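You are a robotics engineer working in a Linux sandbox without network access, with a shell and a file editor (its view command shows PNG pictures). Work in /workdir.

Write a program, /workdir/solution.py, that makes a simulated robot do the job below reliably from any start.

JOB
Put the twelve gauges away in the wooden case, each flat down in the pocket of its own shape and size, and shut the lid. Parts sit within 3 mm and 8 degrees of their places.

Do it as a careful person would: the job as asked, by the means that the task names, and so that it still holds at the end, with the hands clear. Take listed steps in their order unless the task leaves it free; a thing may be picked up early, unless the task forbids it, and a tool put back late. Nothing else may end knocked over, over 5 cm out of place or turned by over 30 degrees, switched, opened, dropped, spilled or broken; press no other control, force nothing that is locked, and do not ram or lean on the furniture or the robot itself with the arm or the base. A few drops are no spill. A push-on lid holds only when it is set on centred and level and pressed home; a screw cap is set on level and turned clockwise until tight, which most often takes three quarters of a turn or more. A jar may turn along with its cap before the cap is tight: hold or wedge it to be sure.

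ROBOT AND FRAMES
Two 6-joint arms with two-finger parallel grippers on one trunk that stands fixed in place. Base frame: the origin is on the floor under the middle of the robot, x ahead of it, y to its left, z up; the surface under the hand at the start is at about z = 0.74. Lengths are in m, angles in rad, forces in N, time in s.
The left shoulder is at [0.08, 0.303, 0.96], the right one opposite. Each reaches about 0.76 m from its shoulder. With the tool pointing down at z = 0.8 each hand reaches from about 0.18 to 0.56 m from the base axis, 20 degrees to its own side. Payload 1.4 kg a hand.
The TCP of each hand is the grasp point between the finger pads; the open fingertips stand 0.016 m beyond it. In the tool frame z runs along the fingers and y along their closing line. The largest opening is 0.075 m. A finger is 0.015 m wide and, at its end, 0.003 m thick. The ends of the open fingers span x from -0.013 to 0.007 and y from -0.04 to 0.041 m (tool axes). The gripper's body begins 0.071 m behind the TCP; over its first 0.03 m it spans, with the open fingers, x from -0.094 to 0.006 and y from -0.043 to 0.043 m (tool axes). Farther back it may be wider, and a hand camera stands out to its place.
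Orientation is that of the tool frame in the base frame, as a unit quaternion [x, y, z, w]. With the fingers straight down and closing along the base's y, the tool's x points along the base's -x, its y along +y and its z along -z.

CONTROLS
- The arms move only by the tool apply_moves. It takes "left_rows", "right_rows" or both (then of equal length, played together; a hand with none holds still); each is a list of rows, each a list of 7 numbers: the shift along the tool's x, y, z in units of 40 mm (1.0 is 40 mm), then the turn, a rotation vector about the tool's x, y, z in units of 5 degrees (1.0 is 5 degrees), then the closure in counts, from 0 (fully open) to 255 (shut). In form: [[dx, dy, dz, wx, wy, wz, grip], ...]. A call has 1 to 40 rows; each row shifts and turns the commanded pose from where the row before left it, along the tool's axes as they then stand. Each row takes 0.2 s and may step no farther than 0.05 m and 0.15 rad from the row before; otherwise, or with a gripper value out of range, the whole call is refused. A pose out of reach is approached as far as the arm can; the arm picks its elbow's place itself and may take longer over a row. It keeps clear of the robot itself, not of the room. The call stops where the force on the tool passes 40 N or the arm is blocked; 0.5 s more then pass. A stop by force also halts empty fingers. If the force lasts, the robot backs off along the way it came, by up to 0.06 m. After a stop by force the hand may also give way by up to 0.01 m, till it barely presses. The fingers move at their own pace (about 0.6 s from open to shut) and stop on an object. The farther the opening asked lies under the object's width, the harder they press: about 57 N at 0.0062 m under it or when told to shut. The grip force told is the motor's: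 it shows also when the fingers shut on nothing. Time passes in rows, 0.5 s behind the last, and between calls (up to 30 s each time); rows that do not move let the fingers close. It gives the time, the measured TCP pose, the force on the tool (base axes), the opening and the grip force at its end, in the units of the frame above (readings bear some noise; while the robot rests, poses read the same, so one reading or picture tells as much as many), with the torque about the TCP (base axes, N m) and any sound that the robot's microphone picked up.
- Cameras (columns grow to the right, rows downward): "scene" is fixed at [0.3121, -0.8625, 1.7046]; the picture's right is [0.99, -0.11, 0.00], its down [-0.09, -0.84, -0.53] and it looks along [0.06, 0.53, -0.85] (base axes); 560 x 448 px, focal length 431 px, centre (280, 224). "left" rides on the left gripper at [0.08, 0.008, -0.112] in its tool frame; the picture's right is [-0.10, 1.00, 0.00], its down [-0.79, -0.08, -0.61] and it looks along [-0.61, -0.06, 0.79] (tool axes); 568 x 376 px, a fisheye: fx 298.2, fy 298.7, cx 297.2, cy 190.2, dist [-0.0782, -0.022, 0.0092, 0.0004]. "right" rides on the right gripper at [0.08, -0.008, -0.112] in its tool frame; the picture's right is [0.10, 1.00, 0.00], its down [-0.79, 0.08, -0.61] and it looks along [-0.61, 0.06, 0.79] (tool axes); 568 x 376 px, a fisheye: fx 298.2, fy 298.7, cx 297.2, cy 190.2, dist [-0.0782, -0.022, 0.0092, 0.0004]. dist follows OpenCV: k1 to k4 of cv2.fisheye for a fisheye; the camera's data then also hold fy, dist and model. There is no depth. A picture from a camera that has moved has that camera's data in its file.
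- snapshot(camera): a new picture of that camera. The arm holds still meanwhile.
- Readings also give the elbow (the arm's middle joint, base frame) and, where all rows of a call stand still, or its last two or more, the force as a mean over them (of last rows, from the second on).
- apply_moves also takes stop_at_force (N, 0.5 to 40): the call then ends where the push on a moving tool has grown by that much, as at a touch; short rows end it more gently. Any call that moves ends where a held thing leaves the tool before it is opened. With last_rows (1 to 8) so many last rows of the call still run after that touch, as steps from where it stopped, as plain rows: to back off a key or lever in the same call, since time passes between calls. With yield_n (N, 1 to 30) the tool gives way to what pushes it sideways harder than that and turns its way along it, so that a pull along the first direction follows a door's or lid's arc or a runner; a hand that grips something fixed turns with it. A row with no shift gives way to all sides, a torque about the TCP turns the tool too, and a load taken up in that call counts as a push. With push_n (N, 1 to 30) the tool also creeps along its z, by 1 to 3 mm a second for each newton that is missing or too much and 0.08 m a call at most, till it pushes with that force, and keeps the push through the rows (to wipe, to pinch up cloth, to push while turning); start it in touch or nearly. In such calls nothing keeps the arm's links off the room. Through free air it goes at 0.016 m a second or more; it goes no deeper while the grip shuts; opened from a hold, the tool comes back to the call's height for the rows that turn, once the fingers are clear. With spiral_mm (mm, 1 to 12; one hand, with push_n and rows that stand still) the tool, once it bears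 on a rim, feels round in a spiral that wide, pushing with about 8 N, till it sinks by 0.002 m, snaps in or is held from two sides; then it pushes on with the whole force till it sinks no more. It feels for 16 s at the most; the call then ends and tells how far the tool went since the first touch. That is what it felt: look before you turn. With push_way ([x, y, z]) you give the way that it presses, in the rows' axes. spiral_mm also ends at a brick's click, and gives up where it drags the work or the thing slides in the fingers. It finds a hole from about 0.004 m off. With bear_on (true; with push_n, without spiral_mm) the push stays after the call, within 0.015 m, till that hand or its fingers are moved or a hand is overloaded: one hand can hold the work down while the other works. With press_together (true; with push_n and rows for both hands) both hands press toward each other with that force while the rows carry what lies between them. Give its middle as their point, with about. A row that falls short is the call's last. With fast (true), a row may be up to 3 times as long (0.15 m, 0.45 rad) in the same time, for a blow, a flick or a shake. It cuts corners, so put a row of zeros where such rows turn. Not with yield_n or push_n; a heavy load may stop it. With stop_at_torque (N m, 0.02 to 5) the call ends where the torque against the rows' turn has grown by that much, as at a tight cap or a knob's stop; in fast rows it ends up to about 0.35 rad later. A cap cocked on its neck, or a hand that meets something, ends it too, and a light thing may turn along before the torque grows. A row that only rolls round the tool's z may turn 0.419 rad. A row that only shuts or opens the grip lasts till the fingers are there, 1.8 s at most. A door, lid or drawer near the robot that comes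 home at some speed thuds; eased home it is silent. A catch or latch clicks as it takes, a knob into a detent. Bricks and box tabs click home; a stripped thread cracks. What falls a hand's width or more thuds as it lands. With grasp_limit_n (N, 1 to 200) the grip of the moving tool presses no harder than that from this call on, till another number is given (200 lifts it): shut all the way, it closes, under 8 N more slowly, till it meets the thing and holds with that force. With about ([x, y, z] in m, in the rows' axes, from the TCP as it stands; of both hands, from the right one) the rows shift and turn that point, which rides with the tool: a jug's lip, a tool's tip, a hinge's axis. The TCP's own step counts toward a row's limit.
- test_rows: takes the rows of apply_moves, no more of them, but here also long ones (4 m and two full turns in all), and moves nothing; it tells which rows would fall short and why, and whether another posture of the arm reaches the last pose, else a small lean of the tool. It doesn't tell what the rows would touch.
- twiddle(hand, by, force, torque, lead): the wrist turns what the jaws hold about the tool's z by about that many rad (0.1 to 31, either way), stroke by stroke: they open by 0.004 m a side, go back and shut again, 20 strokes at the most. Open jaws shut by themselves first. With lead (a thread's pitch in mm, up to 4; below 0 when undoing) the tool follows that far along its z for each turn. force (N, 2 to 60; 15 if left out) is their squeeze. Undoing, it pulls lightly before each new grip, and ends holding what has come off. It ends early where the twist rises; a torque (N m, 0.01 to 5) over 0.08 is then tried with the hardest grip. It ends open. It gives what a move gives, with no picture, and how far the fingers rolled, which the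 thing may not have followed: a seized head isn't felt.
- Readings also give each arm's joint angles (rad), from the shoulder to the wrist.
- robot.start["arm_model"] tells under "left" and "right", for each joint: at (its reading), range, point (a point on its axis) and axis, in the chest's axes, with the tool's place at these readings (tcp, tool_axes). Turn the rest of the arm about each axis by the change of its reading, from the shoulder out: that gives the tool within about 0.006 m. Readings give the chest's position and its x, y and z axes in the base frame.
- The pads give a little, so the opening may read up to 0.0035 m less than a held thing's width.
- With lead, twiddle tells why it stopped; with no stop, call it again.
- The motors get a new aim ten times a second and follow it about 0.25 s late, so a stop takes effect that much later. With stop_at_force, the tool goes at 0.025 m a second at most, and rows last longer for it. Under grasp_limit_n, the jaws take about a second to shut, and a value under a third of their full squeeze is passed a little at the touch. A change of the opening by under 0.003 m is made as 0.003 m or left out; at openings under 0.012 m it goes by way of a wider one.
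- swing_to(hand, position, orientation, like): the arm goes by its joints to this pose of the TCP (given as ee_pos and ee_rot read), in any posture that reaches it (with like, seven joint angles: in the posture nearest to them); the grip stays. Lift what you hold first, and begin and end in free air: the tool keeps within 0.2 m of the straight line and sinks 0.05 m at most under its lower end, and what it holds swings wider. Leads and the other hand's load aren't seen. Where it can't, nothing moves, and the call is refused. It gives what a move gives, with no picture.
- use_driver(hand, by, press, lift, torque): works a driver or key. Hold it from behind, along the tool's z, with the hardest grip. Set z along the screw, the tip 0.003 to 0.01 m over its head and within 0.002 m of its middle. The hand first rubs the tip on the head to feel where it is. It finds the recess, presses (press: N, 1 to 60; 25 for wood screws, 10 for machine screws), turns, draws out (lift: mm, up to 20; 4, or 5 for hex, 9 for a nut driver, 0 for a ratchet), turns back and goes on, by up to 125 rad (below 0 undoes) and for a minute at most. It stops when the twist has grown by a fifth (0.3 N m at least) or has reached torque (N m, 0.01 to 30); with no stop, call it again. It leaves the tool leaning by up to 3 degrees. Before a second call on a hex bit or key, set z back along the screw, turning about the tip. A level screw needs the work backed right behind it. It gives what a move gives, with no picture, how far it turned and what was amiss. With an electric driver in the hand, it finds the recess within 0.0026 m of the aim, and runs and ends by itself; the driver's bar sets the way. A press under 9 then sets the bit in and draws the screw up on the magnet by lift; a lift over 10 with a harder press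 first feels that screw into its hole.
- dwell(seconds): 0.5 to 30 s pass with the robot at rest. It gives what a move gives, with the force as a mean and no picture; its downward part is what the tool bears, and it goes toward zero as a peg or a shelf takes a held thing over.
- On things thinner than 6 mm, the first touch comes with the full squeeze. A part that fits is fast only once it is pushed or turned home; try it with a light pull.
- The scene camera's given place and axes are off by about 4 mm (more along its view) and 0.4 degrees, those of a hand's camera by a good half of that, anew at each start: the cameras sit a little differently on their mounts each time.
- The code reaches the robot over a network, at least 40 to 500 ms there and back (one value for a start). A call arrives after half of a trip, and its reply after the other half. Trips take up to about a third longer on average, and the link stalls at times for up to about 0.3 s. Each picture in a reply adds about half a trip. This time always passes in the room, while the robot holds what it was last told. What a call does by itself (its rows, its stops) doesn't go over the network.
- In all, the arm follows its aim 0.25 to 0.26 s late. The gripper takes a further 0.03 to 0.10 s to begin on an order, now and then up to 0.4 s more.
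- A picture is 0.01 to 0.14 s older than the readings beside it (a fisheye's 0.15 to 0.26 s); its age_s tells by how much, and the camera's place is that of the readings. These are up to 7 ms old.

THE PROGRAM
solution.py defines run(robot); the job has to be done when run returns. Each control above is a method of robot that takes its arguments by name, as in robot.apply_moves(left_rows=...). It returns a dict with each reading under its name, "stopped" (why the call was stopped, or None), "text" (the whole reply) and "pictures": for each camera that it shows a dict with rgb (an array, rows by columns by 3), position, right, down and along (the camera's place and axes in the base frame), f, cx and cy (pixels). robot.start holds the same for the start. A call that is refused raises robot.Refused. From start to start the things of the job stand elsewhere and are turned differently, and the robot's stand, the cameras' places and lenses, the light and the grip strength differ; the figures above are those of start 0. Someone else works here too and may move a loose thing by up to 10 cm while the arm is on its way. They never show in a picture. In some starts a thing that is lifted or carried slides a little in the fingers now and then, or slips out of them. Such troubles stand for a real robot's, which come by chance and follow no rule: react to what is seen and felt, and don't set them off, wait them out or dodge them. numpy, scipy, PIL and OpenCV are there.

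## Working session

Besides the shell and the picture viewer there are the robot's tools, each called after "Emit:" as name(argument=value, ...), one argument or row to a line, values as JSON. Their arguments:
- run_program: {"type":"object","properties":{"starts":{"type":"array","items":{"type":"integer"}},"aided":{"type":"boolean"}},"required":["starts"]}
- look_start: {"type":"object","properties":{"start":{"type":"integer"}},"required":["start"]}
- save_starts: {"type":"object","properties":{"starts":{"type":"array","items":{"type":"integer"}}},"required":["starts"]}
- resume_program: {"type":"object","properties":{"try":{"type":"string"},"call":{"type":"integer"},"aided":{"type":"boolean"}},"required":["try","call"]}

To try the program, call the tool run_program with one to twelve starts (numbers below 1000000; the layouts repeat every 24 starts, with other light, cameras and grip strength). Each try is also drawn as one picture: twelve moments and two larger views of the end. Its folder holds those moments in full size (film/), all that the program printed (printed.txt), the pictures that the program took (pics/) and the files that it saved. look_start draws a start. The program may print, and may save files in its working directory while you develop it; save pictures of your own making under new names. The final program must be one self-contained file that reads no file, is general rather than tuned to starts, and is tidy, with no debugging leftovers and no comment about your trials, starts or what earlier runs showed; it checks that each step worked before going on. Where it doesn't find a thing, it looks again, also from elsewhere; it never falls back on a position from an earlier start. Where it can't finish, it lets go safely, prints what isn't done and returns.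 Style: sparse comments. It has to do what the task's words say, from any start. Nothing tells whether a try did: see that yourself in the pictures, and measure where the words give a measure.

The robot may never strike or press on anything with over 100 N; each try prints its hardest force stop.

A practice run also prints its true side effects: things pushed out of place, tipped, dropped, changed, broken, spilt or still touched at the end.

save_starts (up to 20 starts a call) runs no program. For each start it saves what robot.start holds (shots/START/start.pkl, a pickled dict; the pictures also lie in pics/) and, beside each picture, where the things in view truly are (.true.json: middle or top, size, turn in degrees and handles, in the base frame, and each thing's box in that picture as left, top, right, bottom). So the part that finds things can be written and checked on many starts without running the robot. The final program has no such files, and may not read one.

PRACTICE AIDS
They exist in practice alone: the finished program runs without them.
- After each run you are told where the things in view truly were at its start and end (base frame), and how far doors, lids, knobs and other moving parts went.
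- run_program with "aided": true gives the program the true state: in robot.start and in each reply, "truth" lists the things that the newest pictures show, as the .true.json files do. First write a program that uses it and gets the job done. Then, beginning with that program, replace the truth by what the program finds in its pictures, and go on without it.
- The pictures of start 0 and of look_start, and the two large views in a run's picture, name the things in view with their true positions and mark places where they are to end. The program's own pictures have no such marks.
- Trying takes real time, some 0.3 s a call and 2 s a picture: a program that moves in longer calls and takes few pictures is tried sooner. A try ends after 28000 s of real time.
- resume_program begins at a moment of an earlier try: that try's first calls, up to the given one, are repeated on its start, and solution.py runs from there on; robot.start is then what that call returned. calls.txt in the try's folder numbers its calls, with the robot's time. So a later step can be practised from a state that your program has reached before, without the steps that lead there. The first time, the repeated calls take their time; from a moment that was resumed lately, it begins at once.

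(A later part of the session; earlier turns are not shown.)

```bash
cd /workdir && cat src/f_arm.py src/g_handling.py
```

```text
# ---------------------------------------------------------------- moving an arm

ROW_UNITS = np.repeat([0.04, np.radians(5)], 3)
ROW_GRAIN = np.repeat([0.0001, 0.001], 3)
FRICTION = np.array([0.006, 0.0075, 0.011, 0.0055, 0.0096, 0.007])
LOAD_FRICTION = np.array([0, 0.0015, 0, 0, 0, 0])
DROOP = np.array([0, 0.0004, 0.0006, 0, 0, 0])
STIFFNESS = np.array([80, 80, 80, 10, 10, 10])
RUN_UP = np.array([0.01, 0.015, 0.015, 0.02, 0.022, 0.02])
WRIST_LEAD = np.array([0, 0, 0, 1.0, 1.0, 1.0])
USUAL_TORQUE = gravity_torque(np.array([0, 0.7, 1.3, 0.9, 0, 0]))
MARGIN = 0.025


def joint_line(a, b, step=0.025):
    return np.linspace(a, b, int(np.max(np.abs(b - a) * [1, 1, 1, 0.6, 0.5, 0.3]) / step) + 2)


def between(marks, values, at):
    return np.stack([np.interp(at, marks, column) for column in values.T], -1)


def effort(side, a, b):
    reach = norm(forward(side, a)[..., :3, 3] - forward(side, b)[..., :3, 3])
    return reach + 0.12 * norm(a - b)


def waypoints(side, ends, count):
    """Joint angles worth passing through: just off either end, raised above them, and at random between."""
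    poses = forward(side, ends)
    exits = [move for d in (0.025, 0.05, 0.09, 0.15) for move in (up(d) @ poses, poses @ up(-d))]
    folded = np.array([PARKED[side], [0, -0.6, 1.7, 1.2, 0, 0], [0, -0.3, 1.3, 1.3, 0, 0], [0, 0.1, 0.9, 1.3, 0, 0]])
    lifted = [end + share * (folded - end) * [0, 1, 1, 1, 1, 0] for end in ends for share in (0.3, 0.6, 1)]
    mixed = ends[0] + RANDOM.uniform(-0.3, 1.3, (count, 1)).clip(0, 1) * (ends[1] - ends[0])
    mixed += RANDOM.random((count, 1)) ** 2 * (RANDOM.choice(folded, count) - mixed) * [0, 1, 1, 1, 1, 0]
    mixed += RANDOM.normal(0, 1, (count, 6)) * RANDOM.uniform(0.03, 0.4, (count, 1))
    return np.vstack([inverse(side, np.vstack(exits)), *lifted, mixed])


def find_path(space, limits, start, goal):
    """A short chain of free joint-space lines; the margin narrows only toward its two ends."""
    side, ends = space.side, np.array([start, goal])
    places, room = forward(side, ends)[:, :3, 3], np.minimum(space.headroom(ends), MARGIN)
    room = room - 0.3 * np.abs(room) - 0.0005

    def free(a, b, margin):
        q = joint_line(a, b)
        away = np.maximum(norm(forward(side, q)[:, None, :3, 3] - places) - 0.02, 0)
        return np.all(space.headroom(q) >= np.minimum(margin, (room + 6 * margin * away).min(1)))

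    if free(start, goal, MARGIN):
        return ends[1:]
    for count, margin in ((40, MARGIN), (150, MARGIN / 2), (300, MARGIN / 4)):
        nodes = np.clip(waypoints(side, ends, count), *limits)
        nodes = np.vstack([ends, nodes[space.headroom(nodes) > max(room.min(), 0.004)]])
        costs = effort(side, nodes[:, None], nodes[None]) + 0.03 + 6 * np.maximum(MARGIN - space.headroom(nodes), 0)
        checked = set()
        for _ in range(count + 100):
            before = dijkstra(costs, indices=0, return_predecessors=True)[1]
            if before[1] < 0:
                break
            chain = [1]
            while chain[0]:
                chain.insert(0, before[chain[0]])
            for a, b in sorted(zip(chain, chain[1:]), key=min):
                if (a, b) not in checked and not free(nodes[a], nodes[b], margin):
                    costs[:, [a, b]] += 0.15
                    costs[a, b] = costs[b, a] = np.inf
                    break
                checked.add((a, b))
            else:
                return nodes[chain[1:]]
    raise Trouble("no free way for the arm")


class Arm:
    """Takes true joint angles and allows for reading errors, friction and the slow wrist."""

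    def __init__(self, robot, name, belief):
        self.robot, self.name, self.side, self.belief = robot, name, SIDES[name], belief
        self.camera = name + " camera"
        self.note(robot.start)
        self.wanted, self.command = self.reading, forward(self.side, self.reading)
        self.asked_opening, self.run_up = self.opening, None

    def note(self, reply):
        T = shift(*reply[self.name + "_ee_pos"])
        T[:3, :3] = Rotation.from_quat(reply[self.name + "_ee_rot"]).as_matrix()
        self.belief.read(self.name, inverse(self.side, T))
        self.opening = reply[self.name + "_opening"]

    @property
    def reading(self):
        return self.belief.reading[self.name]

    @property
    def q(self):
        return self.belief.joints(self.name)

    @property
    def pose(self):
        return self.belief.pose(self.name)

    @property
    def aimed(self):
        """Where the last move should have ended, by what is known now."""
        return forward(self.side, self.q + self.wanted - self.reading)

    @property
    def usual_error(self):
        value = self.belief.value
        return value[self.name, "offset"] + value[self.name, "sag"] * USUAL_TORQUE

    @property
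    def limits(self):
        return JOINT_LOW + np.maximum(self.usual_error, -0.04), JOINT_HIGH + np.minimum(self.usual_error, 0.04)

    def reaches(self, q, slack=0.0):
        low, high = self.limits
        return np.all((q > low - slack) & (q < high + slack), -1)

    def solve(self, pose):
        """Joint angles for a pose; at the joints' limits the tool keeps its place and leans instead."""
        if np.ndim(pose) > 2:
            return np.array([self.solve(one) for one in pose])
        low, high = self.limits + np.outer([-1, 1], JOINT_SLACK)
        q = inverse(self.side, pose)
        if self.reaches(q, JOINT_SLACK):
            return q
        nearest = least_squares(lambda q: to_vector(inv(pose) @ forward(self.side, q)) * np.repeat([1000, 25], 3),
                                np.clip(q, low, high), bounds=(low, high), max_nfev=25)
        if norm(nearest.fun) > 6:
            raise Trouble("out of reach")
        return nearest.x

    def send(self, commands):
        """Play commanded joint angles as rows, which the robot takes in steps of 0.1 mm."""
        commands = np.vstack([inverse(self.side, self.command), np.clip(commands, *JOINT_STOPS)])
        poses = forward(self.side, commands)
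        steps = to_vector(inv(poses[:-1]) @ poses[1:])
        counts = np.maximum(norm(steps[:, :3]) / 0.048, norm(steps[:, 3:]) / 0.144).astype(int) + 1
        rows, grip = [], round(np.clip(255 * (1 - self.asked_opening / WIDE), 0, 255))
        for pose in forward(self.side, between(np.r_[0, np.cumsum(counts)], commands, np.arange(counts.sum()) + 1)):
            step = np.round(to_vector(inv(self.command) @ pose) / ROW_GRAIN) * ROW_GRAIN
            self.command = self.command @ from_vector(step)
            rows.append([*(step / ROW_UNITS).tolist(), grip])
        for first in range(0, len(rows), 40):
            reply = self.robot.apply_moves(**{self.name + "_rows": rows[first:first + 40]})
            self.note(reply)
            if reply["stopped"] or "out of reach" in reply["text"]:
                self.hold_here()
                raise Trouble(reply["stopped"] or "out of reach")

    def settle(self):
        for _ in range(8):
            before = forward(self.side, self.reading)
            self.note(self.robot.dwell(seconds=0.5))
            log('    settle', norm((forward(self.side, self.reading) - before)[:3, 3]).round(4) * 1e3)
            if norm((forward(self.side, self.reading) - before)[:3, 3]) < 0.0005:
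                return

    def hold_here(self):
        """Let the arm rest where it is, which also makes its commanded pose known."""
        self.wanted = q = self.reading
        self.command, s = forward(self.side, q), -self.side
        like = [s * q[0], q[1], 0.0, q[2], q[3], s * q[4] + np.pi / 2, s * q[5]]
        with contextlib.suppress(self.robot.Refused):
            self.note(self.robot.swing_to(
                hand=self.name, position=self.command[:3, 3].tolist(), like=[float(angle) for angle in like],
                orientation=Rotation.from_matrix(self.command[:3, :3]).as_quat().tolist()))

    def commands(self, path, pace, space=None, heading=None):
        """Commands that take the arm along a path of joint angles, gently at its ends and where space is tight."""
        dense = np.vstack([joint_line(a, b, 0.05) for a, b in zip(path, path[1:])])
        if space:
            gaps = space.clearance(dense)
            pace = np.clip(np.minimum(gaps[:-1], gaps[1:]) / 0.07, 0.15, pace)
        poses = forward(self.side, dense)
        steps = to_vector(inv(poses[:-1]) @ poses[1:])
        lengths = np.max([norm(steps[:, :3]) / 0.042, norm(steps[:, 3:]) / 0.125,
                          np.abs(np.diff(dense, axis=0)).max(1) / 0.16], 0)
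        durations = np.maximum(lengths / np.maximum(pace, 0.25), norm(steps[:, :3]) / 0.042 / pace)
        marks = np.r_[0, np.cumsum(durations + 1e-9)]
        count = int(marks[-1] + min(marks[-1], 2.5)) + 1
        speeds = np.minimum(np.minimum(np.arange(count) + 1, 0.8 * (count - np.arange(count))), 3)
        rows = between(marks, dense, np.r_[0, np.cumsum(speeds)] * marks[-1] / speeds.sum())
        moves = np.diff(rows, axis=0)
        headings = [self.belief.heading[self.name]]
        for move in moves:
            headings.append(np.where(np.abs(move) > 0.0005 / count, np.sign(move), headings[-1]))
        headings = np.array(headings[1:] if heading is None else [heading] * count)
        wanted = rows[1:] - self.belief.error(self.name, rows[1:] - self.q + self.reading, headings)
        torques = gravity_torque(wanted)
        commands = wanted + headings * (FRICTION + LOAD_FRICTION * np.abs(torques)) - DROOP * torques
        commands += self.belief.exerted(self.name, wanted) / STIFFNESS
        self.belief.heading[self.name], self.wanted = headings[-1], wanted[-1]
        return np.vstack([commands + WRIST_LEAD * moves, commands[-1]])

    def follow(self, path, pace=1.0):
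        self.send(self.commands([self.q, *path], pace))

    def slide(self, goal, pace=0.3):
        start = self.pose
        turn = to_vector(inv(start) @ goal) * [0, 0, 0, 1, 1, 1]
        self.follow(self.solve([shift(*(u * (goal - start)[:3, 3])) @ start @ from_vector(u * turn)
                                for u in np.arange(1, 7) / 6]), pace)

    def approach(self, goal, away, beyond=0.0, pace=0.03):
        """Come to a pose with a run-up on every joint, so that friction acts alike each time."""
        offsets = np.r_[1, 0.003 / norm(away), 0, -beyond / 2 / norm(away), -beyond / norm(away)]
        q = self.solve(shift(*np.outer(away, offsets)) @ goal)
        if self.run_up is None:
            self.run_up = np.where(q[2] - q[1] < -1e-4, -1, 1)
        way = self.run_up
        q[0] -= way * np.maximum(RUN_UP - way * (q[1] - q[0]), 0)
        lifted = self.solve(shift(*unit(away) * max(unit(away) @ (away + (goal - self.pose)[:3, 3]) - 0.006, 0)) @ self.pose)
        self.send(np.vstack([self.commands([self.q, lifted, q[0]], 0.25), self.commands(q, pace, heading=way)]))

    def push_on(self, move):
        """Carry the command further, whether or not the tool has kept up with it."""
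        step = self.solve(move @ self.pose) - self.solve(self.pose)
        self.wanted = self.wanted + step
        self.send(inverse(self.side, self.command) + np.outer(np.arange(1, 8).clip(0, 5) / 5, step))

    def travel(self, space, goal, pace=1.0):
        self.run_up = None
        self.send(self.commands([self.q, *find_path(space, self.limits, self.q, goal)], pace, space))

    def exert(self, force=(0, 0, 0)):
        self.belief.force[self.name] = np.array(force, float)

    def jaws(self, opening):
        self.asked_opening = min(opening, WIDE)
        for _ in range(2):
            with contextlib.suppress(Trouble):
                return self.send([inverse(self.side, self.command)] * 2)
# ---------------------------------------------------------------- handling gauges

UP = np.array([0.0, 0.0, 1.0])
GRASP_TOLERANCE = np.array([0.003, 0.003, 0.002, 0.03, 0.04, 0.04])


@functools.cache
def grasps(gauge):
    """Tool poses in the gauge's frame, their widths and their risks; those of a column are alike by symmetry."""
    count, sphere = {1: 2, 2: 4}.get(gauge.turns, gauge.turns), gauge.shape == "ball"
    # Tilt and bank in degrees; millimetres by which the grasp is shallower than usual, and off the middle.
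    if sphere:
        styles = [grid(np.arange(-36, 57, 4), (-25, 0, 25), 0, 0), grid((-12, 12), 0, 4, 0),
                  grid(np.arange(48, 61, 2), (-12, 0, 12), (3, 7), 0)]
    else:
        styles = [grid(np.arange(-36, 57, 4), 0, 0, 0), grid((44, 48, 52, 54, 56), 0, 4, 0),
                  grid((-40, -36, -30), 0, 2, 0 if gauge.bore else (7, 14))]
    yaws, (tilt, bank, short, off) = np.radians(np.c_[:count] * 360 / count + 30 * (count == 6)), np.hstack(styles)
    lifts = np.where(sphere, gauge.radius, 0.0215 - short / 1000 * np.cos(np.radians(tilt)))
    tools = (flat(gauge.balance, 0, 0, yaws) @ shift(off / 1000, 0, lifts)
             @ aim(0, np.radians(tilt), np.radians(bank)) @ up(-short / 1000))
    widths = np.ptp(np.c_[-np.sin(yaws), np.cos(yaws)] @ gauge.outline.T, axis=1, keepdims=True).round(4)
    shape = (-1, 1) if sphere else (gauge.turns, -1)
    return tools.reshape(*shape, 4, 4), *(array.reshape(shape) for array in np.broadcast_arrays(widths, short / 4 + off / 7))


def pose_costs(arm, tools, before, solids, opening):
    """How awkward each tool pose is to take, coming from a pose before it; infinite where it cannot be done."""
    q, earlier = inverse(arm.side, tools), inverse(arm.side, before)
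    possible = arm.reaches(q) & arm.reaches(earlier, 0.03)
    costs, opening = np.full(possible.shape, np.inf), np.broadcast_to(np.minimum(opening, WIDE), possible.shape)
    for width in np.unique(opening[possible]):
        some, space = possible & (opening == width), Space(arm, solids, width)
        gap = np.minimum(space.clearance(q[some]), space.clearance(earlier[some]) + 0.004)
        costs[some] = np.where(gap > 0, 4 * np.exp(-gap.clip(0) / 0.003), np.inf)
    low, high = arm.limits
    strain = np.exp(-np.minimum(q - low, high - q).clip(0) / 0.08).sum(-1)
    return costs + strain + 0.3 * q[..., 4] ** 2 + 0.1 * q[..., 5] ** 2


def grasp_costs(arm, gauge, pose, solids, spare=0.018, thinning=1):
    tools, widths, risks = (array[::thinning if gauge.bore else 1] for array in grasps(gauge))
    tools = pose @ tools
    costs = risks + pose_costs(arm, tools, up(0.02) @ tools, solids, widths + spare)
    return costs + (lean_of(tools @ rot(1, -0.1)) / (0.65 if gauge.shape == "ball" else 0.52)) ** 2


def pocket_costs(arm, gauge, case, solids, thinning=1):
    return grasp_costs(arm, gauge, case @ gauge.seat, [Solid(up(-0.006 * (gauge.shape == "ball")) @ case, CASE_BOX)] + solids[1:], 0.009, thinning)


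def laid(gauge, poses):
    """The poses, moved up or down till the gauge just touches the table."""
    return up(TABLE - carry(poses, gauge_hull(gauge))[..., 2].min(-1)) @ poses


def clamped(gauge, in_hand, grasp):
    """Where shut jaws leave a gauge: in their middle, square to the pads."""
    middle = up(gauge.height / 2)
< truncated lines 296-354 >
...ge(-6, 7) * 0.4, np.arange(-2, 4) * 0.25, [0.1, 0.14, 0.2])
        tools = shift(*spot[:2], self.scene.level(spot)) @ aim(yaw, tilt) @ shift(0.02, 0, -back)
        costs = np.array([pose_costs(arm, tools, up(-0.02) @ tools, self.scene.solids(), WIDE) + (arm is not self.arm)
                          for arm in self.arms]) + 4 * tilt ** 2 + 15 * back + RANDOM.uniform(0, 4, len(tools))
        if costs.min() == np.inf:
            return self.scene.look("scene")
        side, index = np.unravel_index(costs.argmin(), costs.shape)
        return self.look_from(self.arms[side], tools[index])

    def find_lost(self, gauge, spots):
        scene = self.scene
        for spot in spots:
            pose = scene.seek(self.look_at(spot), gauge, spot)
            log('== seek', gauge.name, pose is not None and (pose[2, 2].round(2), true_offset(gauge, inv(scene.case) @ shift(*gauge.middle(pose)) @ up(-gauge.height / 2))))
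            if pose is not None:
                scene.adopt(gauge, pose)
                return

    def search(self):
        """Look for missing gauges where they were lost, all over the table, and on the case."""
        scene = self.scene
        for gauge, place in list(scene.lost.items()):
            self.find_lost(gauge, [place] * 2)
        self.search_table()
        for gauge in scene.lost.keys() - scene.certain:
            hunches = [scene.lying[gauge][:3, 3]] if gauge in scene.lying else []
            self.find_lost(gauge, [*hunches, *carry(scene.case, np.outer([-0.1, 0, 0.1], [1, 0, 0]))])

    def search_table(self):
        """Look at the parts of the table not yet seen well, the most telling view first."""
        scene = self.scene

        def settled():
            return scene.certain.issuperset(scene.unseated)

        if settled() and all(scene.calibrated(view) for view in scene.open_view.values()):
            return
        self.park()
        scene.survey(scene.look("scene"))
        cells = np.zeros(scene.covered.shape, bool)
        cells[::3, ::3] = True
        cells &= (inset(scene.table, FLOOR) > 0.02) & (norm(np.abs(FLOOR) - shoulder(1)[:2]) < 0.74)
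        views = [view for arm in self.arms for view in self.viewpoints(arm, FLOOR[cells])]
        for arm in self.arms:
            for view in sorted((view for view in views if view[0] is arm), key=lambda view: -view[3])[:3]:
                if not scene.calibrated(scene.open_view[arm.name]):
                    self.look_from(*view[:2])
        for _ in range(12):
            gains = [np.maximum(quality.clip(0, 0.7) - scene.covered[cells], 0).sum() * min(1, 0.6 + of_case)
                     * (1 if arm is self.arm else 0.6) for arm, _, quality, of_case in views]
            if settled() or max(gains, default=0) < 8:
                return
            self.look_from(*views.pop(np.argmax(gains))[:2])

    def way_out(self, arm, tool, distance, but=()):
        """The shift by which the tool best leaves a pose, or comes to it."""
        back = -tool[:3, 2]
        ways = distance * unit(np.array([UP, back + UP, back, back - 0.35 * UP, [1, 0, 0.6]]))
        q = inverse(arm.side, shift(*ways.T) @ tool)
        gaps = np.minimum(self.space(arm, but).clearance(q), 0.012)
        sideways = np.abs(ways @ tool[:3, 1])
        return ways[np.argmax(gaps + arm.reaches(q, 0.03) - 0.5 * sideways - 0.0005 * np.arange(len(ways)))]

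    def close_in(self, arm, target, away, observe, tolerance=GRASP_TOLERANCE):
        """Bring the open hand to a target that each new picture pins down better."""
        goal = target()
        for attempt in range(4):
            if norm((arm.pose - arm.aimed)[:3, 3]) > 0.02:
                raise Trouble("something holds the hand up")
            arm.approach(goal, unit(away) * (0.014 if attempt else 0.03), pace=0.07)
            observe(self.scene.look(arm.name))
            miss = to_vector(inv(arm.pose) @ target())
            log('  miss', miss * 1e3)
            if np.all(np.abs(miss) < tolerance):
                return
            goal = arm.aimed @ from_vector(miss * min(0.85, 0.008 / norm(miss[:3])))
        if np.any(np.abs(miss) > 2 * tolerance):
            raise Trouble("the hand does not get to its place")

    def pick(self, arm, gauge, kind):
        row = np.argmin(grasp_costs(arm, gauge, self.scene.lying[gauge], self.scene.solids([gauge]))[:, kind])
        self.take(arm, gauge, *(array[row, kind] for array in grasps(gauge)[:2]))
        self.kind = kind

    def take(self, arm, gauge, grasp, width):
        scene, belief, planned, self.kind = self.scene, self.belief, self.scene.lying[gauge], None
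        arm.asked_opening = WIDE
        away = self.way_out(arm, planned @ grasp, 0.03 + gauge.height / 2, [gauge])
        picture = self.look_from(arm, shift(*away) @ planned @ grasp)
        found = scene.lying.get(gauge)
        if found is None or norm((found - planned)[:3, 3]) > 0.015:
            scene.distrust(planned[:3, 3], 0.15)
            raise Trouble(f"the {gauge.name} is not where it was")
        turn = wrap(yaw_of(found) - yaw_of(planned), 2 * np.pi / gauge.turns) * (not gauge.round)
        if abs(turn) > 0.2:
            raise Trouble(f"the {gauge.name} is turned another way")
        found = shift(*(found - planned)[:3, 3]) @ planned @ rot(2, turn)
        belief.put("gauge", found, scene.leeway(gauge, found))
        if not scene.track_gauge(picture, gauge):
            scene.lose(gauge, gauge.middle(found))
            raise Trouble(f"the {gauge.name} is not to be seen")
        arm.asked_opening = min(WIDE, width + 0.02)
        self.close_in(arm, lambda: belief.pose("gauge") @ grasp, away, lambda view: scene.track_gauge(view, gauge))
        arm.jaws(0)
        log('  grip', (arm.opening - width) * 1e3)
        if not -0.0036 < arm.opening - width < 0.002:
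            scene.lose(gauge, gauge.middle(found))
            raise Trouble(f"the grip on the {gauge.name} is not its width")
        belief.put("gauge", clamped(gauge, inv(arm.pose) @ belief.pose("gauge"), grasp),
                   [0.001, 0.001, 0.0012] + [0.015 * (gauge.shape != "ball")] * 2 + [0.012 * (not gauge.round)], arm.name)
        scene.held = gauge
        scene.forget(gauge, found[:3, 3])
        arm.exert(gauge.weight * UP)
        arm.follow(arm.solve([up(0.008) @ arm.pose, shift(*away) @ arm.pose]), 0.3)
        self.check_grip()

    def check_grip(self):
        if self.arm.opening < 0.015:
            raise Trouble(f"the {self.scene.held.name} has slipped out")

    def look_at_load(self):
        self.check_grip()
        return self.scene.look(self.arm.name)

    def carry_to(self, pose, costs, height):
        """Take the held gauge over a place; gives that place, turned to suit the hand."""
        gauge, in_hand = self.scene.held, self.belief.value["gauge"]
        planned = grasps(gauge)[0][np.argmin(costs[:, self.kind]), self.kind]
        if gauge.shape == "ball":
            in_hand = shift(*((in_hand - inv(planned)) @ up(gauge.radius))[:3, 3]) @ inv(planned)
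            self.belief.put("gauge", in_hand, [0.0015] * 3 + [0] * 3, self.arm.name)
        turn = yaw_of(planned @ in_hand)
        pose = pose @ rot(2, turn - wrap(turn, 2 * np.pi / gauge.turns))
        self.go(self.arm, self.holding(pose, height), 0.35 if gauge.shape == "ball" else 0.7)
        return pose

    def holding(self, pose, height=0.0):
        """The tool pose that has the held gauge at some height over a place."""
        return up(height) @ pose @ inv(self.belief.value["gauge"])

    def lower(self, goal, beyond=0.0):
        self.arm.approach(goal, 0.012 * UP, beyond)

    def let_go(self):
        arm, gauge = self.arm, self.scene.held
        self.scene.held = None
        arm.exert()
        arm.slide(arm.pose, 0.1)
        arm.jaws(arm.opening + 0.009)
        arm.slide(shift(*self.way_out(arm, arm.pose, 0.028 + gauge.height / 2, [gauge])) @ arm.pose, 0.25)

    def set_down(self, spot):
        scene, arm, gauge = self.scene, self.arm, self.scene.held
        spot = self.carry_to(spot, grasp_costs(arm, gauge, spot, scene.solids(), 0.009), 0.022)
        scene.survey(self.look_at_load())
        if min(solid.distance((spot @ up(0.01))[:3, 3]) for solid in scene.solids()) < gauge.radius + 0.004:
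            raise Trouble("the place on the table is taken")
        self.lower(self.holding(spot), 0.004)
        self.look_at_load()
        log('  set down', to_vector(inv(spot) @ self.belief.pose("gauge")) * 1e3, (arm.pose - arm.aimed)[2, 3] * 1e3)
        if self.belief.pose("gauge")[2, 3] > TABLE + 0.001:
            arm.slide(up(-0.006) @ arm.aimed, 0.05)
        reached = self.belief.pose("gauge")
        scene.remember(gauge, flat(*reached[:2, 3], TABLE, yaw_of(reached)))
        self.let_go()

    def landing_costs(self, arm, gauge, landings, holds, width):
        tools = landings[:, None] @ holds
        return pose_costs(arm, tools, up(0.02) @ tools, self.scene.solids([gauge]), width + 0.009)

    def lay_down(self, landing):
        """Leave the held gauge on the table in any attitude; it will have to be looked for."""
        gauge = self.scene.held
        self.go(self.arm, self.holding(landing, 0.022), 0.7)
        self.look_at_load()
        self.lower(self.holding(landing), 0.002)
        self.let_go()
        self.scene.lose(gauge, gauge.middle(landing))

    def unload(self, spots):
        gauge, pose = self.scene.held, self.belief.pose("gauge")
        landings = laid(gauge, spots @ shift(*-gauge.middle(pose)) @ pose)
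        costs = self.landing_costs(self.arm, gauge, landings, inv(pose) @ self.arm.pose, self.arm.opening)
        self.lay_down(landings[costs.argmin()])

    def turn_over(self, gauge, spots):
        """Give a toppled gauge most of a quarter turn toward its foot, or else bring it where that can be done."""
        pose = self.scene.lying[gauge]
        axes = np.vstack([np.eye(3), -np.eye(3)])
        top = axes[np.argmax(axes @ pose[2, :3])]
        axis = max((a for a in axes if not a @ top and not (a[0] and gauge.turns == 1)),
                   key=lambda a: np.cross(top, a) @ [0.3, 0, 1])
        frame = shift(gauge.balance, 0, gauge.height / 2)
        frame[:3, :3] = np.c_[np.cross(axis, top), axis, top]
        holds, width = frame @ aim(*grid([0, np.pi], np.radians(np.arange(-36, 57, 4)))), np.ptp(gauge_hull(gauge) @ axis)
        landings = laid(gauge, np.vstack([spots[:30] @ rot(1, turn) @ inv(frame) for turn in (1.2, 0)]))
        costs = np.array([self.landing_costs(arm, gauge, pose[None], holds, width + 0.009)
                          + self.landing_costs(arm, gauge, landings, holds, width) for arm in self.arms])
        costs[:, len(landings) // 2:] += 12
        if costs.min() == np.inf:
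            raise Trouble(f"the {gauge.name} cannot be turned over")
        side, landing, hold = np.unravel_index(costs.argmin(), costs.shape)
        log('== turn over', gauge.name, top, axis, landing, hold, costs.min())
        self.take(self.arms[side], gauge, holds[hold], width)
        self.lay_down(landings[landing])

    def insert(self):
        scene, arm, gauge = self.scene, self.arm, self.scene.held
        costs = pocket_costs(arm, gauge, scene.case, scene.solids())
        seat = inv(scene.case) @ self.carry_to(scene.case @ gauge.seat, costs, gauge.depth + 0.02)
        self.look_at_load()
        for _ in range(2):
            self.lower(self.holding(scene.case @ seat, gauge.depth + 0.006))
            self.look_at_load()
            log('  rehearsal', to_vector(inv(scene.case @ seat @ up(gauge.depth + 0.006)) @ self.belief.pose("gauge")) * 1e3)
            if self.seek_pocket(seat):
                scene.seated.add(gauge)
                self.let_go()
                place = (scene.case @ seat)[:3, 3]
                if scene.sits_in_pocket(scene.look(arm.name), gauge) or scene.sits_in_pocket(self.look_at(place), gauge):
                    return
                scene.lose(gauge, place)
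                break
        raise Trouble(f"the {gauge.name} does not go into its pocket")

    def press_down(self, floor):
        """Push the held gauge down for as long as it gives way; returns how far the command has gone."""
        height, pushed = np.inf, 0.0
        while pushed < 0.025 and floor < self.belief.pose("gauge")[2, 3] < height - 0.0008:
            height, pushed = self.belief.pose("gauge")[2, 3], pushed + 0.009
            self.arm.push_on(up(-0.009))
            log('    pushed', (self.belief.pose("gauge")[2, 3] - np.array([height, floor])) * 1e3)
        return pushed

    def seek_pocket(self, seat):
        """Lower the held gauge till it sinks in. Each landing on the edge tells how far off it has been judged."""
        scene, arm, gauge = self.scene, self.arm, self.scene.held
        sight = unit(self.belief.relative(arm.camera, "gauge")[0][:3, 3])
        errors = 0.002 * RANDOM.standard_t(3, (500, 1)) * sight + 0.0005 * RANDOM.standard_t(3, (500, 3))
        odds, sphere = np.ones(len(errors)), gauge.shape == "ball"
        goal = arm.aimed @ inv(arm.pose) @ self.holding(scene.case @ seat, gauge.depth)
        for attempt in range(5):
            self.lower(goal, 0.005)
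            touched = self.belief.pose("gauge")
            pushed = 0.005 + self.press_down(RIM + seat[2, 3] + (0.005 if sphere else 0.001))
            skid = (self.belief.pose("gauge") - touched)[:3, 3]
            self.check_grip()
            scene.track_case(scene.snap(arm.name))
            place = scene.case @ seat
            miss = to_vector(inv(place) @ self.belief.pose("gauge"))
            landed = miss[:3] - errors
            propped = carry(arm.pose, FINGERTIP)[:, 2].min() < RIM + INSERT + 0.002
            fits = np.where(norm(landed[:, :2]) < 1.3 * PLAY, 0.8, 0.05)
            sunk = odds * fits * plausible(landed[:, 2], 0, 0.005 if propped else 0.002)
            odds = sunk + odds * (1 - fits) * plausible(landed[:, 2], gauge.depth - 0.002, gauge.depth)
            log('  down', attempt, miss * 1e3, true_offset(gauge, seat), propped, '%.2f' % (sunk.sum() / odds.sum()), skid @ place[:3, :2] * 1e3)
            if sunk.sum() > (0.8 - 0.12 * attempt) * odds.sum() or sphere and norm(miss[:3] / [0.005, 0.005, 0.012]) < 1:
                return True
            likeliest = errors[np.argmax((norm(errors[:, None, :2] - errors[:, :2]) < PLAY) @ odds)]
            miss[:3] -= likeliest + 0.8 * skid @ place[:3, :3]
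            goal = place @ from_vector(-miss * [0.8, 0.8, 0, 0.3, 0.3, 0.7]) @ inv(place) @ up(pushed) @ arm.aimed
        return False

    def back_off(self):
        """Open the hand and take it clear of whatever it is near."""
        arm = self.arm
        arm.exert()
        arm.hold_here()
        if arm.opening > arm.asked_opening + 0.004:
            arm.jaws(arm.opening + 0.014)
        if self.space(arm).headroom(arm.q[None])[0] < 0.011:
            arm.slide(shift(*self.way_out(arm, arm.pose, 0.035)) @ arm.pose)
```

```bash
cd /workdir && sed -n 58,122p src/g_handling.py; cat src/i_job.py
```

```text
    """Where shut jaws leave a gauge: in their middle, square to the pads."""
    middle = up(gauge.height / 2)
    centred = in_hand @ middle
    centred[1, 3] = 0
    centred[:3, :3] = cv2.Rodrigues(np.cross((in_hand @ grasp)[:3, 1], [0, 1, 0]))[0] @ in_hand[:3, :3]
    return centred @ inv(middle)


def plausible(heights, low, high):
    return 1 / (1 + ((heights - heights.clip(low, high)) / 0.001) ** 2) ** 2


class Hands:
    def __init__(self, scene):
        self.scene, self.belief, self.arms = scene, scene.belief, list(scene.arms.values())
        self.arm, self.kind = self.arms[0], None

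    def other(self, arm):
        return self.arms[arm is self.arms[0]]

    def space(self, arm, but=()):
        held = self.scene.held
        load = load_balls(held, self.belief.value["gauge"]) if held and arm is self.arm else None
        return Space(arm, self.scene.solids(but), max(arm.opening, arm.asked_opening), load, self.other(arm).q)

    def park(self, *arms):
        for arm in arms or (self.arm, self.other(self.arm)):
            if np.abs(arm.q - PARKED[arm.side]).max() > 0.1:
                arm.travel(self.space(arm), PARKED[arm.side])

    def go(self, arm, pose, pace=1.0):
        self.park(self.other(arm))
        self.arm = arm
        arm.travel(self.space(arm), arm.solve(pose), pace)

    def viewpoints(self, arm, spots):
        """Poses to look from, how well each shows the spots, and how much it shows of the case."""
        swing, out, height, tilt, turn = grid(np.arange(-1.2, 1.1, 0.3), [0.22, 0.32, 0.42, 0.52, 0.62], [0.9, 1.04],
                                              [-0.2, 0.15, 0.5, 0.85], [-1.5, 0, 1.5])
        q = inverse(arm.side, flat(*shoulder(arm.side)[:2], 0, arm.side * swing) @ shift(out, 0, height)
                    @ aim(0, tilt) @ rot(2, turn))
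        q = q[arm.reaches(q, -0.03)]
        q = q[self.space(arm).headroom(q) > MARGIN + 0.003]
        picture, case, lid = self.scene.open_view[arm.name], self.scene.case_hulls(), self.scene.lid_hulls()
        pockets = carry(self.scene.case, np.array([gauge.seat[:3, 3] for gauge in GAUGES]))[:, :2]
        for pose in forward(arm.side, RANDOM.permutation(q)[:90]):
            picture.pose = pose @ self.belief.value[arm.camera]
            inside = (inv(self.belief.pose("lid")) @ picture.pose)[2, 3] < 0.03
            yield (arm, pose, view_quality(picture, picture.without(case), spots),
                   view_quality(picture, picture.without(lid), pockets).mean() * (1 if inside else 0.3))

    def look_from(self, arm, pose):
        arm.asked_opening = WIDE
        self.go(arm, pose)
        picture = self.scene.look(arm.name)
        self.scene.survey(picture)
        return picture

    def look_at(self, spot):
        """A picture of a spot from above, taken from another side each time."""
        yaw, tilt, back = grid(np.arange(-6, 7) * 0.4, np.arange(-2, 4) * 0.25, [0.1, 0.14, 0.2])
        tools = shift(*spot[:2], self.scene.level(spot)) @ aim(yaw, tilt) @ shift(0.02, 0, -back)
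        costs = np.array([pose_costs(arm, tools, up(-0.02) @ tools, self.scene.solids(), WIDE) + (arm is not self.arm)
                          for arm in self.arms]) + 4 * tilt ** 2 + 15 * back + RANDOM.uniform(0, 4, len(tools))
        if costs.min() == np.inf:
# ---------------------------------------------------------------- the job

EASY, HARD = 5.0, 7.0
REGRASP = 2.5


class Job:
    def __init__(self, robot):
        self.scene = Scene(robot)
        self.hands = Hands(self.scene)
        self.lid, self.slider = Lid(self.hands), Slider(self.hands)
        self.failures = dict.fromkeys(GAUGES, 0)
        self.order = GAUGES

    @property
    def home(self):
        return self.scene.belief.pose("room")

    def near_home(self):
        off = inv(self.home) @ self.scene.case
        return norm(off[:2, 3]) < 0.033 and abs(yaw_of(off)) < 0.33

    def begin(self):
        """Find the case, if need be with the hands raised and turned to other parts of the table."""
        scene, cameras = self.scene, ("scene", *SIDES)
        pictures = [scene.develop(camera, scene.robot.start["pictures"][camera]) for camera in cameras]
        for arm in self.hands.arms:
            arm.hold_here()
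        swings = [0.0, 0.6, -0.5]
        while not scene.find_case(pictures):
            if not swings:
                raise Trouble("the case is not to be seen")
            swing = swings.pop(0) * np.eye(6)[0]
            for arm in self.hands.arms:
                arm.follow([PARKED[arm.side] + arm.side * swing], 0.5)
            pictures = [scene.snap(camera) for camera in cameras]
        scene.track_lid(pictures[0], 0.3)
        for picture in pictures:
            scene.survey(picture)

    def pocket_cost(self, gauge, case, solids):
        return min(pocket_costs(arm, gauge, case, solids, 2).min() for arm in self.hands.arms)

    def fetch_cost(self, gauge, solids):
        return min(grasp_costs(arm, gauge, self.scene.lying[gauge], solids, thinning=2).min() for arm in self.hands.arms)

    def within_reach(self, case, limit, gauges, hemmed_in=()):
        """Whether the pockets of these gauges can be filled; one that cannot goes to the front of the list."""
        opened, shut = (self.scene.solids(self.scene.unseated, case, angle) for angle in (LID_OPEN, 0.0))
        for gauge in gauges:
            if self.pocket_cost(gauge, case, opened) > limit:
                gauges.sort(key=lambda other: other is not gauge)
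                return False
        return all(any(self.fetch_cost(gauge, solids) < limit for solids in (shut, opened)) for gauge in hemmed_in)

    def hemmed_in(self):
        """The gauges that cannot be taken unless the case makes room."""
        scene = self.scene
        return [gauge for gauge in scene.unseated if gauge in scene.lying
                and not self.within_reach(scene.case, HARD, [], [gauge])
                and self.fetch_cost(gauge, scene.solids(GAUGES)[3:]) < EASY]

    def working_place(self):
        """The nearest pose of the case at which the hands reach all that is left to do."""
        scene, needs = self.scene, (self.scene.unseated, self.hemmed_in())
        if self.within_reach(scene.case, HARD, *needs):
            return scene.case
        x, y, turn = grid(np.arange(-10, 3) * 0.02, np.arange(-8, 9) * 0.035, np.arange(-7, 8) * 0.2)
        poses = shift(x, y, 0) @ scene.case @ rot(2, turn)
        poses = poses[inset(scene.table, carry(poses, corners(*CASE_BOX))).min(-1) > 0]
        for thing in scene.lying.keys() & {REST, *needs[1]}:
            poses = poses[gap_to_case(poses, thing, scene.lying[thing]) > 0.015]
        for pose in poses[np.argsort(displacement(poses, scene.case))[:1200]]:
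            if self.within_reach(shift(0.015, 0, 0) @ pose, HARD, *needs) and self.within_reach(pose, EASY, *needs):
                return pose
        return scene.case

    def sweep(self, place):
        return [solid for share in np.linspace(0, 1, 2 + int(displacement(self.scene.case, place) / 0.06))
                for solid in case_solids(halfway(self.scene.case, place, share), LID_OPEN)[:2]]

    def in_the_way(self, gauge, place):
        """Whether a gauge has to be moved before the case stands open at its working place."""
        scene = self.scene
        middle = (scene.lying[gauge] @ up(0.012))[:3, 3]
        if displacement(scene.case, place) > 0.015:
            if min(solid.distance(middle) for solid in self.sweep(place)) < gauge.radius + 0.03:
                return True
        solids = scene.solids(scene.unseated, place, LID_OPEN)
        cost = self.fetch_cost(gauge, solids)
        return cost > EASY and cost > self.fetch_cost(gauge, solids[3:]) + 2

    def spots(self, gauge, place):
        """Free places on the table, those handy for both arms first."""
        scene = self.scene
        points = raised(FLOOR[::4, ::4][scene.covered[::4, ::4] > 0.25], TABLE + 0.012)
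        solids = scene.solids([gauge]) + self.sweep(place) + ([] if self.near_home() else self.sweep(self.home))
        room = np.min([solid.distance(points) for solid in solids] + [inset(scene.table, points) + 0.015], 0) - gauge.radius
        reach = norm(np.abs(points[:, :2]) - shoulder(1)[:2])
        handy = norm(points[:, :2] - [0.33, 0]) - np.minimum(room, 0.07) + RANDOM.uniform(0, 0.35, len(points))
        order = [index for index in np.argsort(handy) if room[index] > 0.035 and 0.15 < reach[index] < 0.6]
        if not order:
            raise Trouble(f"there is no place to set the {gauge.name} down")
        return flat(*points[order, :2].T, TABLE, RANDOM.uniform(0, 2 * np.pi, len(order)))[:120]

    def route(self, gauge, start, place, solids, stopover=False):
        """Cheapest way into the pocket: its cost, the arm and kind of grasp, and where to set down first, if at all.

        `start` holds the cost of beginning with each arm and kind of grasp."""
        scene, arms = self.scene, self.hands.arms
        later = scene.solids([gauge], place, LID_OPEN)
        last = np.array([pocket_costs(arm, gauge, place, later, 2).min(0) for arm in arms])
        last += self.failures[gauge] * RANDOM.uniform(0, 2, last.shape)
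        options = [((start + last + 99 * stopover), None)]
        spots, costs = [], []
        for spot in self.spots(gauge, place) if options[0][0].min() > start.min() + last.min() + REGRASP else ():
            spots.append(spot)
            costs.append([grasp_costs(arm, gauge, spot, solids + later[:3], thinning=2).min(0) for arm in arms])
            table = np.array(costs)
            onward = (table + last).min((1, 2), keepdims=True) + REGRASP
            onward = np.minimum(onward, (table + (table + onward).min(0)).min((1, 2), keepdims=True) + REGRASP)
            options[1:] = zip(start + table + onward, spots)
            least = min(totals.min() for totals, _ in options)
            if least < start.min() + last.min() + REGRASP + 0.15 * len(spots):
                break
        totals, spot = min(options, key=lambda option: option[0].min())
        side, kind = np.unravel_index(totals.argmin(), totals.shape)
        return totals.min(), arms[side], kind, spot

    def transfer(self, gauges, place, stopover=False):
        """Take the first gauge that is easy to take, or else the easiest, one step toward its pocket."""
        scene, hands, options = self.scene, self.hands, []
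        for gauge in sorted(gauges, key=lambda gauge: (self.failures[gauge] - 3 * (gauge in scene.fallen)) // 2):
            if scene.lying[gauge][2, 2] < 0.6 and self.failures[gauge] < 8:
                self.failures[gauge] += 1
                hands.turn_over(gauge, self.spots(gauge, place))
                return True
            solids = scene.solids([gauge])
            start = np.array([grasp_costs(arm, gauge, scene.lying[gauge], solids).min(0) for arm in hands.arms])
            crowding = start.min() - min(self.fetch_cost(gauge, scene.solids(scene.unseated)), 99)
            start += self.failures[gauge] * RANDOM.uniform(0, 2, start.shape)
            if crowding < 99 and self.failures[gauge] < 8:
                cost, *how = self.route(gauge, start, place, solids, stopover)
                if cost < 99:
                    options.append((crowding, gauge, *how, cost))
                    if crowding < 1.5:
                        break
        if not options:
            return False
        _, gauge, arm, kind, spot, cost = min(options, key=lambda option: option[0])
        log('==', gauge.name, arm.name, 'tilt', '%.0f' % np.degrees(np.arcsin(grasps(gauge)[0][0, kind, 2, 0]) * -(gauge.shape != 'ball')), 'cost %.1f' % cost, None if spot is None else spot[:2, 3] * 1e3, report(scene))
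        self.failures[gauge] += 1
        hands.pick(arm, gauge, kind)
        if spot is None:
            hands.insert()
        else:
            hands.set_down(spot)
        self.failures[gauge] -= 1
        return True

    def clear_the_way(self, offset):
        """Take gauges from behind the lid and from where the case is to go."""
        scene = self.scene

        def awkward():
            return [gauge for gauge in scene.unseated
                    if gauge in scene.fallen or gauge in scene.lying and self.in_the_way(gauge, self.home @ offset)]

        def behind_lid(gauge):
            now, shut = (self.fetch_cost(gauge, scene.solids(scene.unseated, lid_angle=a)) for a in (None, 0.0))
            return now > max(EASY, shut + 1.5)

        for _ in range(3):
            self.transfer(list(scene.fallen), self.home @ offset, stopover=True)
        if not {*scene.lying, *scene.lost}.issuperset(scene.unseated) or any(map(behind_lid, awkward())):
            self.lid.swing(0.0, 0.1)
            self.hands.search()
        for _ in GAUGES:
            if not self.transfer(awkward(), self.home @ offset, stopover=True):
                break
        self.lid.swing(LID_OPEN, 0.1)

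    def prepare(self):
        """Bring every gauge and every pocket within reach, with the lid open."""
        scene = self.scene
        self.hands.search()
        offset, needs = inv(self.home) @ self.working_place(), (scene.unseated, self.hemmed_in())
        log('== prepare', to_vector(offset)[[0, 1, 5]] * 1e3, report(scene))
        self.clear_the_way(offset)
        if displacement(scene.case, self.home @ offset) > 0.015:
            for _ in range(6):
                self.slider.stroke(self.home @ offset)
                if (displacement(scene.case, self.home @ offset) < 0.012
                        or self.within_reach(shift(0.005, 0, 0) @ scene.case, EASY, *needs)):
                    break
            self.clear_the_way(inv(self.home) @ scene.case)
        self.order = sorted(scene.unseated, key=self.urgency, reverse=True)

    def crowded_costs(self, gauge, case):
        """How hard it is for each arm to fill a pocket once the others are full."""
        solids = self.scene.solids(GAUGES, case)
        solids += [Solid(case @ other.seat, other.box, other.round) for other in GAUGES if other is not gauge]
        return np.array([min(pocket_costs(arm, gauge, case, solids, 2).min(), 12) for arm in self.hands.arms])

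    def urgency(self, gauge):
        case, solids = self.scene.case, self.scene.solids(self.scene.unseated)
        now = np.array([min(pocket_costs(arm, gauge, case, solids, 2).min(), 12) for arm in self.hands.arms])
        later = self.crowded_costs(gauge, case)
        return 3 * later.min() - 2.5 * now.min() + np.sum(later - now)

    def recover(self):
        """Get back to empty hands that are clear of everything."""
        scene, hands, gauge = self.scene, self.hands, self.scene.held
        if gauge and hands.arm.opening < 0.015:
            scene.held = None
            scene.lose(gauge, hands.arm.pose[:3, 3])
        if not scene.held:
            hands.back_off()
            return
        hands.arm.slide(up(0.015) @ hands.arm.pose)
        start, spot = np.full((2, grasps(gauge)[1].shape[1]), np.inf), None
        if hands.kind is not None:
            start[hands.arms.index(hands.arm), hands.kind] = 0
            spot = self.route(gauge, start, scene.case, scene.solids(), stopover=True)[3]
        if spot is None:
            hands.unload(self.spots(gauge, scene.case))
        else:
            hands.set_down(spot)

    def attempt(self, step, tries):
        """Repeat a step until it goes through, tidying up after each mishap."""
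        for _ in range(tries):
            try:
                return step()
            except Trouble as trouble:
                log('TROUBLE', where(trouble))
                for _ in range(4):
                    try:
                        self.recover()
                        break
                    except Trouble as trouble:
                        log('TROUBLE', where(trouble))
                if self.scene.held:
                    raise

    def stow(self, gauges):
        scene = self.scene
        for _ in range(40 * (scene.lid_angle > 1.4)):
            if not set(scene.lying).issuperset(scene.unseated):
                self.hands.search()
            due = [gauge for gauge in dict.fromkeys([*gauges, *scene.fallen]) if gauge in scene.lying]
            if not self.transfer(due, scene.case):
                return

    def slide_home(self):
        self.hands.search()
        self.clear_the_way(np.eye(4))
        for _ in range(6):
            if not self.near_home():
                self.slider.stroke(self.home)

    def fill(self):
        """Fill the far pockets while the case is drawn near, and the others once it is back in its place."""
        self.attempt(self.prepare, 12)
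        if not self.near_home():
            far = [gauge for gauge in self.order if self.crowded_costs(gauge, self.home).min() > HARD - 1]
            log('== far', [gauge.name for gauge in far])
            self.attempt(lambda: self.stow(far), 12)
            self.attempt(self.slide_home, 5)
        self.attempt(lambda: self.stow(self.order), 20)

    def work(self):
        scene = self.scene
        self.begin()
        for _ in range(3):
            if scene.unseated:
                self.fill()
                scene.covered[:] *= 0.4
        if not any(scene.level(gauge.middle(pose)) > TABLE for gauge, pose in scene.fallen.items()):
            self.attempt(lambda: self.lid.swing(0.0, 0.04), 5)
            self.attempt(lambda: self.lid.swing(0.0, 0.04, may_fall=True), 5)
        self.attempt(self.hands.park, 3)

    def give_up(self):
        """Lower what is still held onto whatever is under it, and take the hand away."""
        scene, arm = self.scene, self.hands.arm
        if scene.held:
            place = scene.belief.pose("gauge")[:3, 3]
            with contextlib.suppress(Trouble):
                arm.slide(up(scene.level(place) - place[2]) @ arm.pose, 0.1)
            self.hands.let_go()
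            self.hands.park()

    def left_undone(self):
        scene = self.scene
        undone = [f"the {gauge.name} is not in its pocket" for gauge in scene.unseated]
        if scene.lid_angle > 0.04:
            undone.append("the lid is not shut")
        if not self.near_home():
            undone.append("the case is not back in its place")
        return undone


def run(robot):
    job = Job(robot)
    try:
        job.work()
    except (Trouble, robot.Refused) as trouble:
        print("Giving up:", trouble)
        with contextlib.suppress(Trouble, robot.Refused):
            job.give_up()
    undone = job.left_undone()
    print("Not done: " + "; ".join(undone) if undone else "All twelve gauges are in their pockets and the lid is shut.")
```

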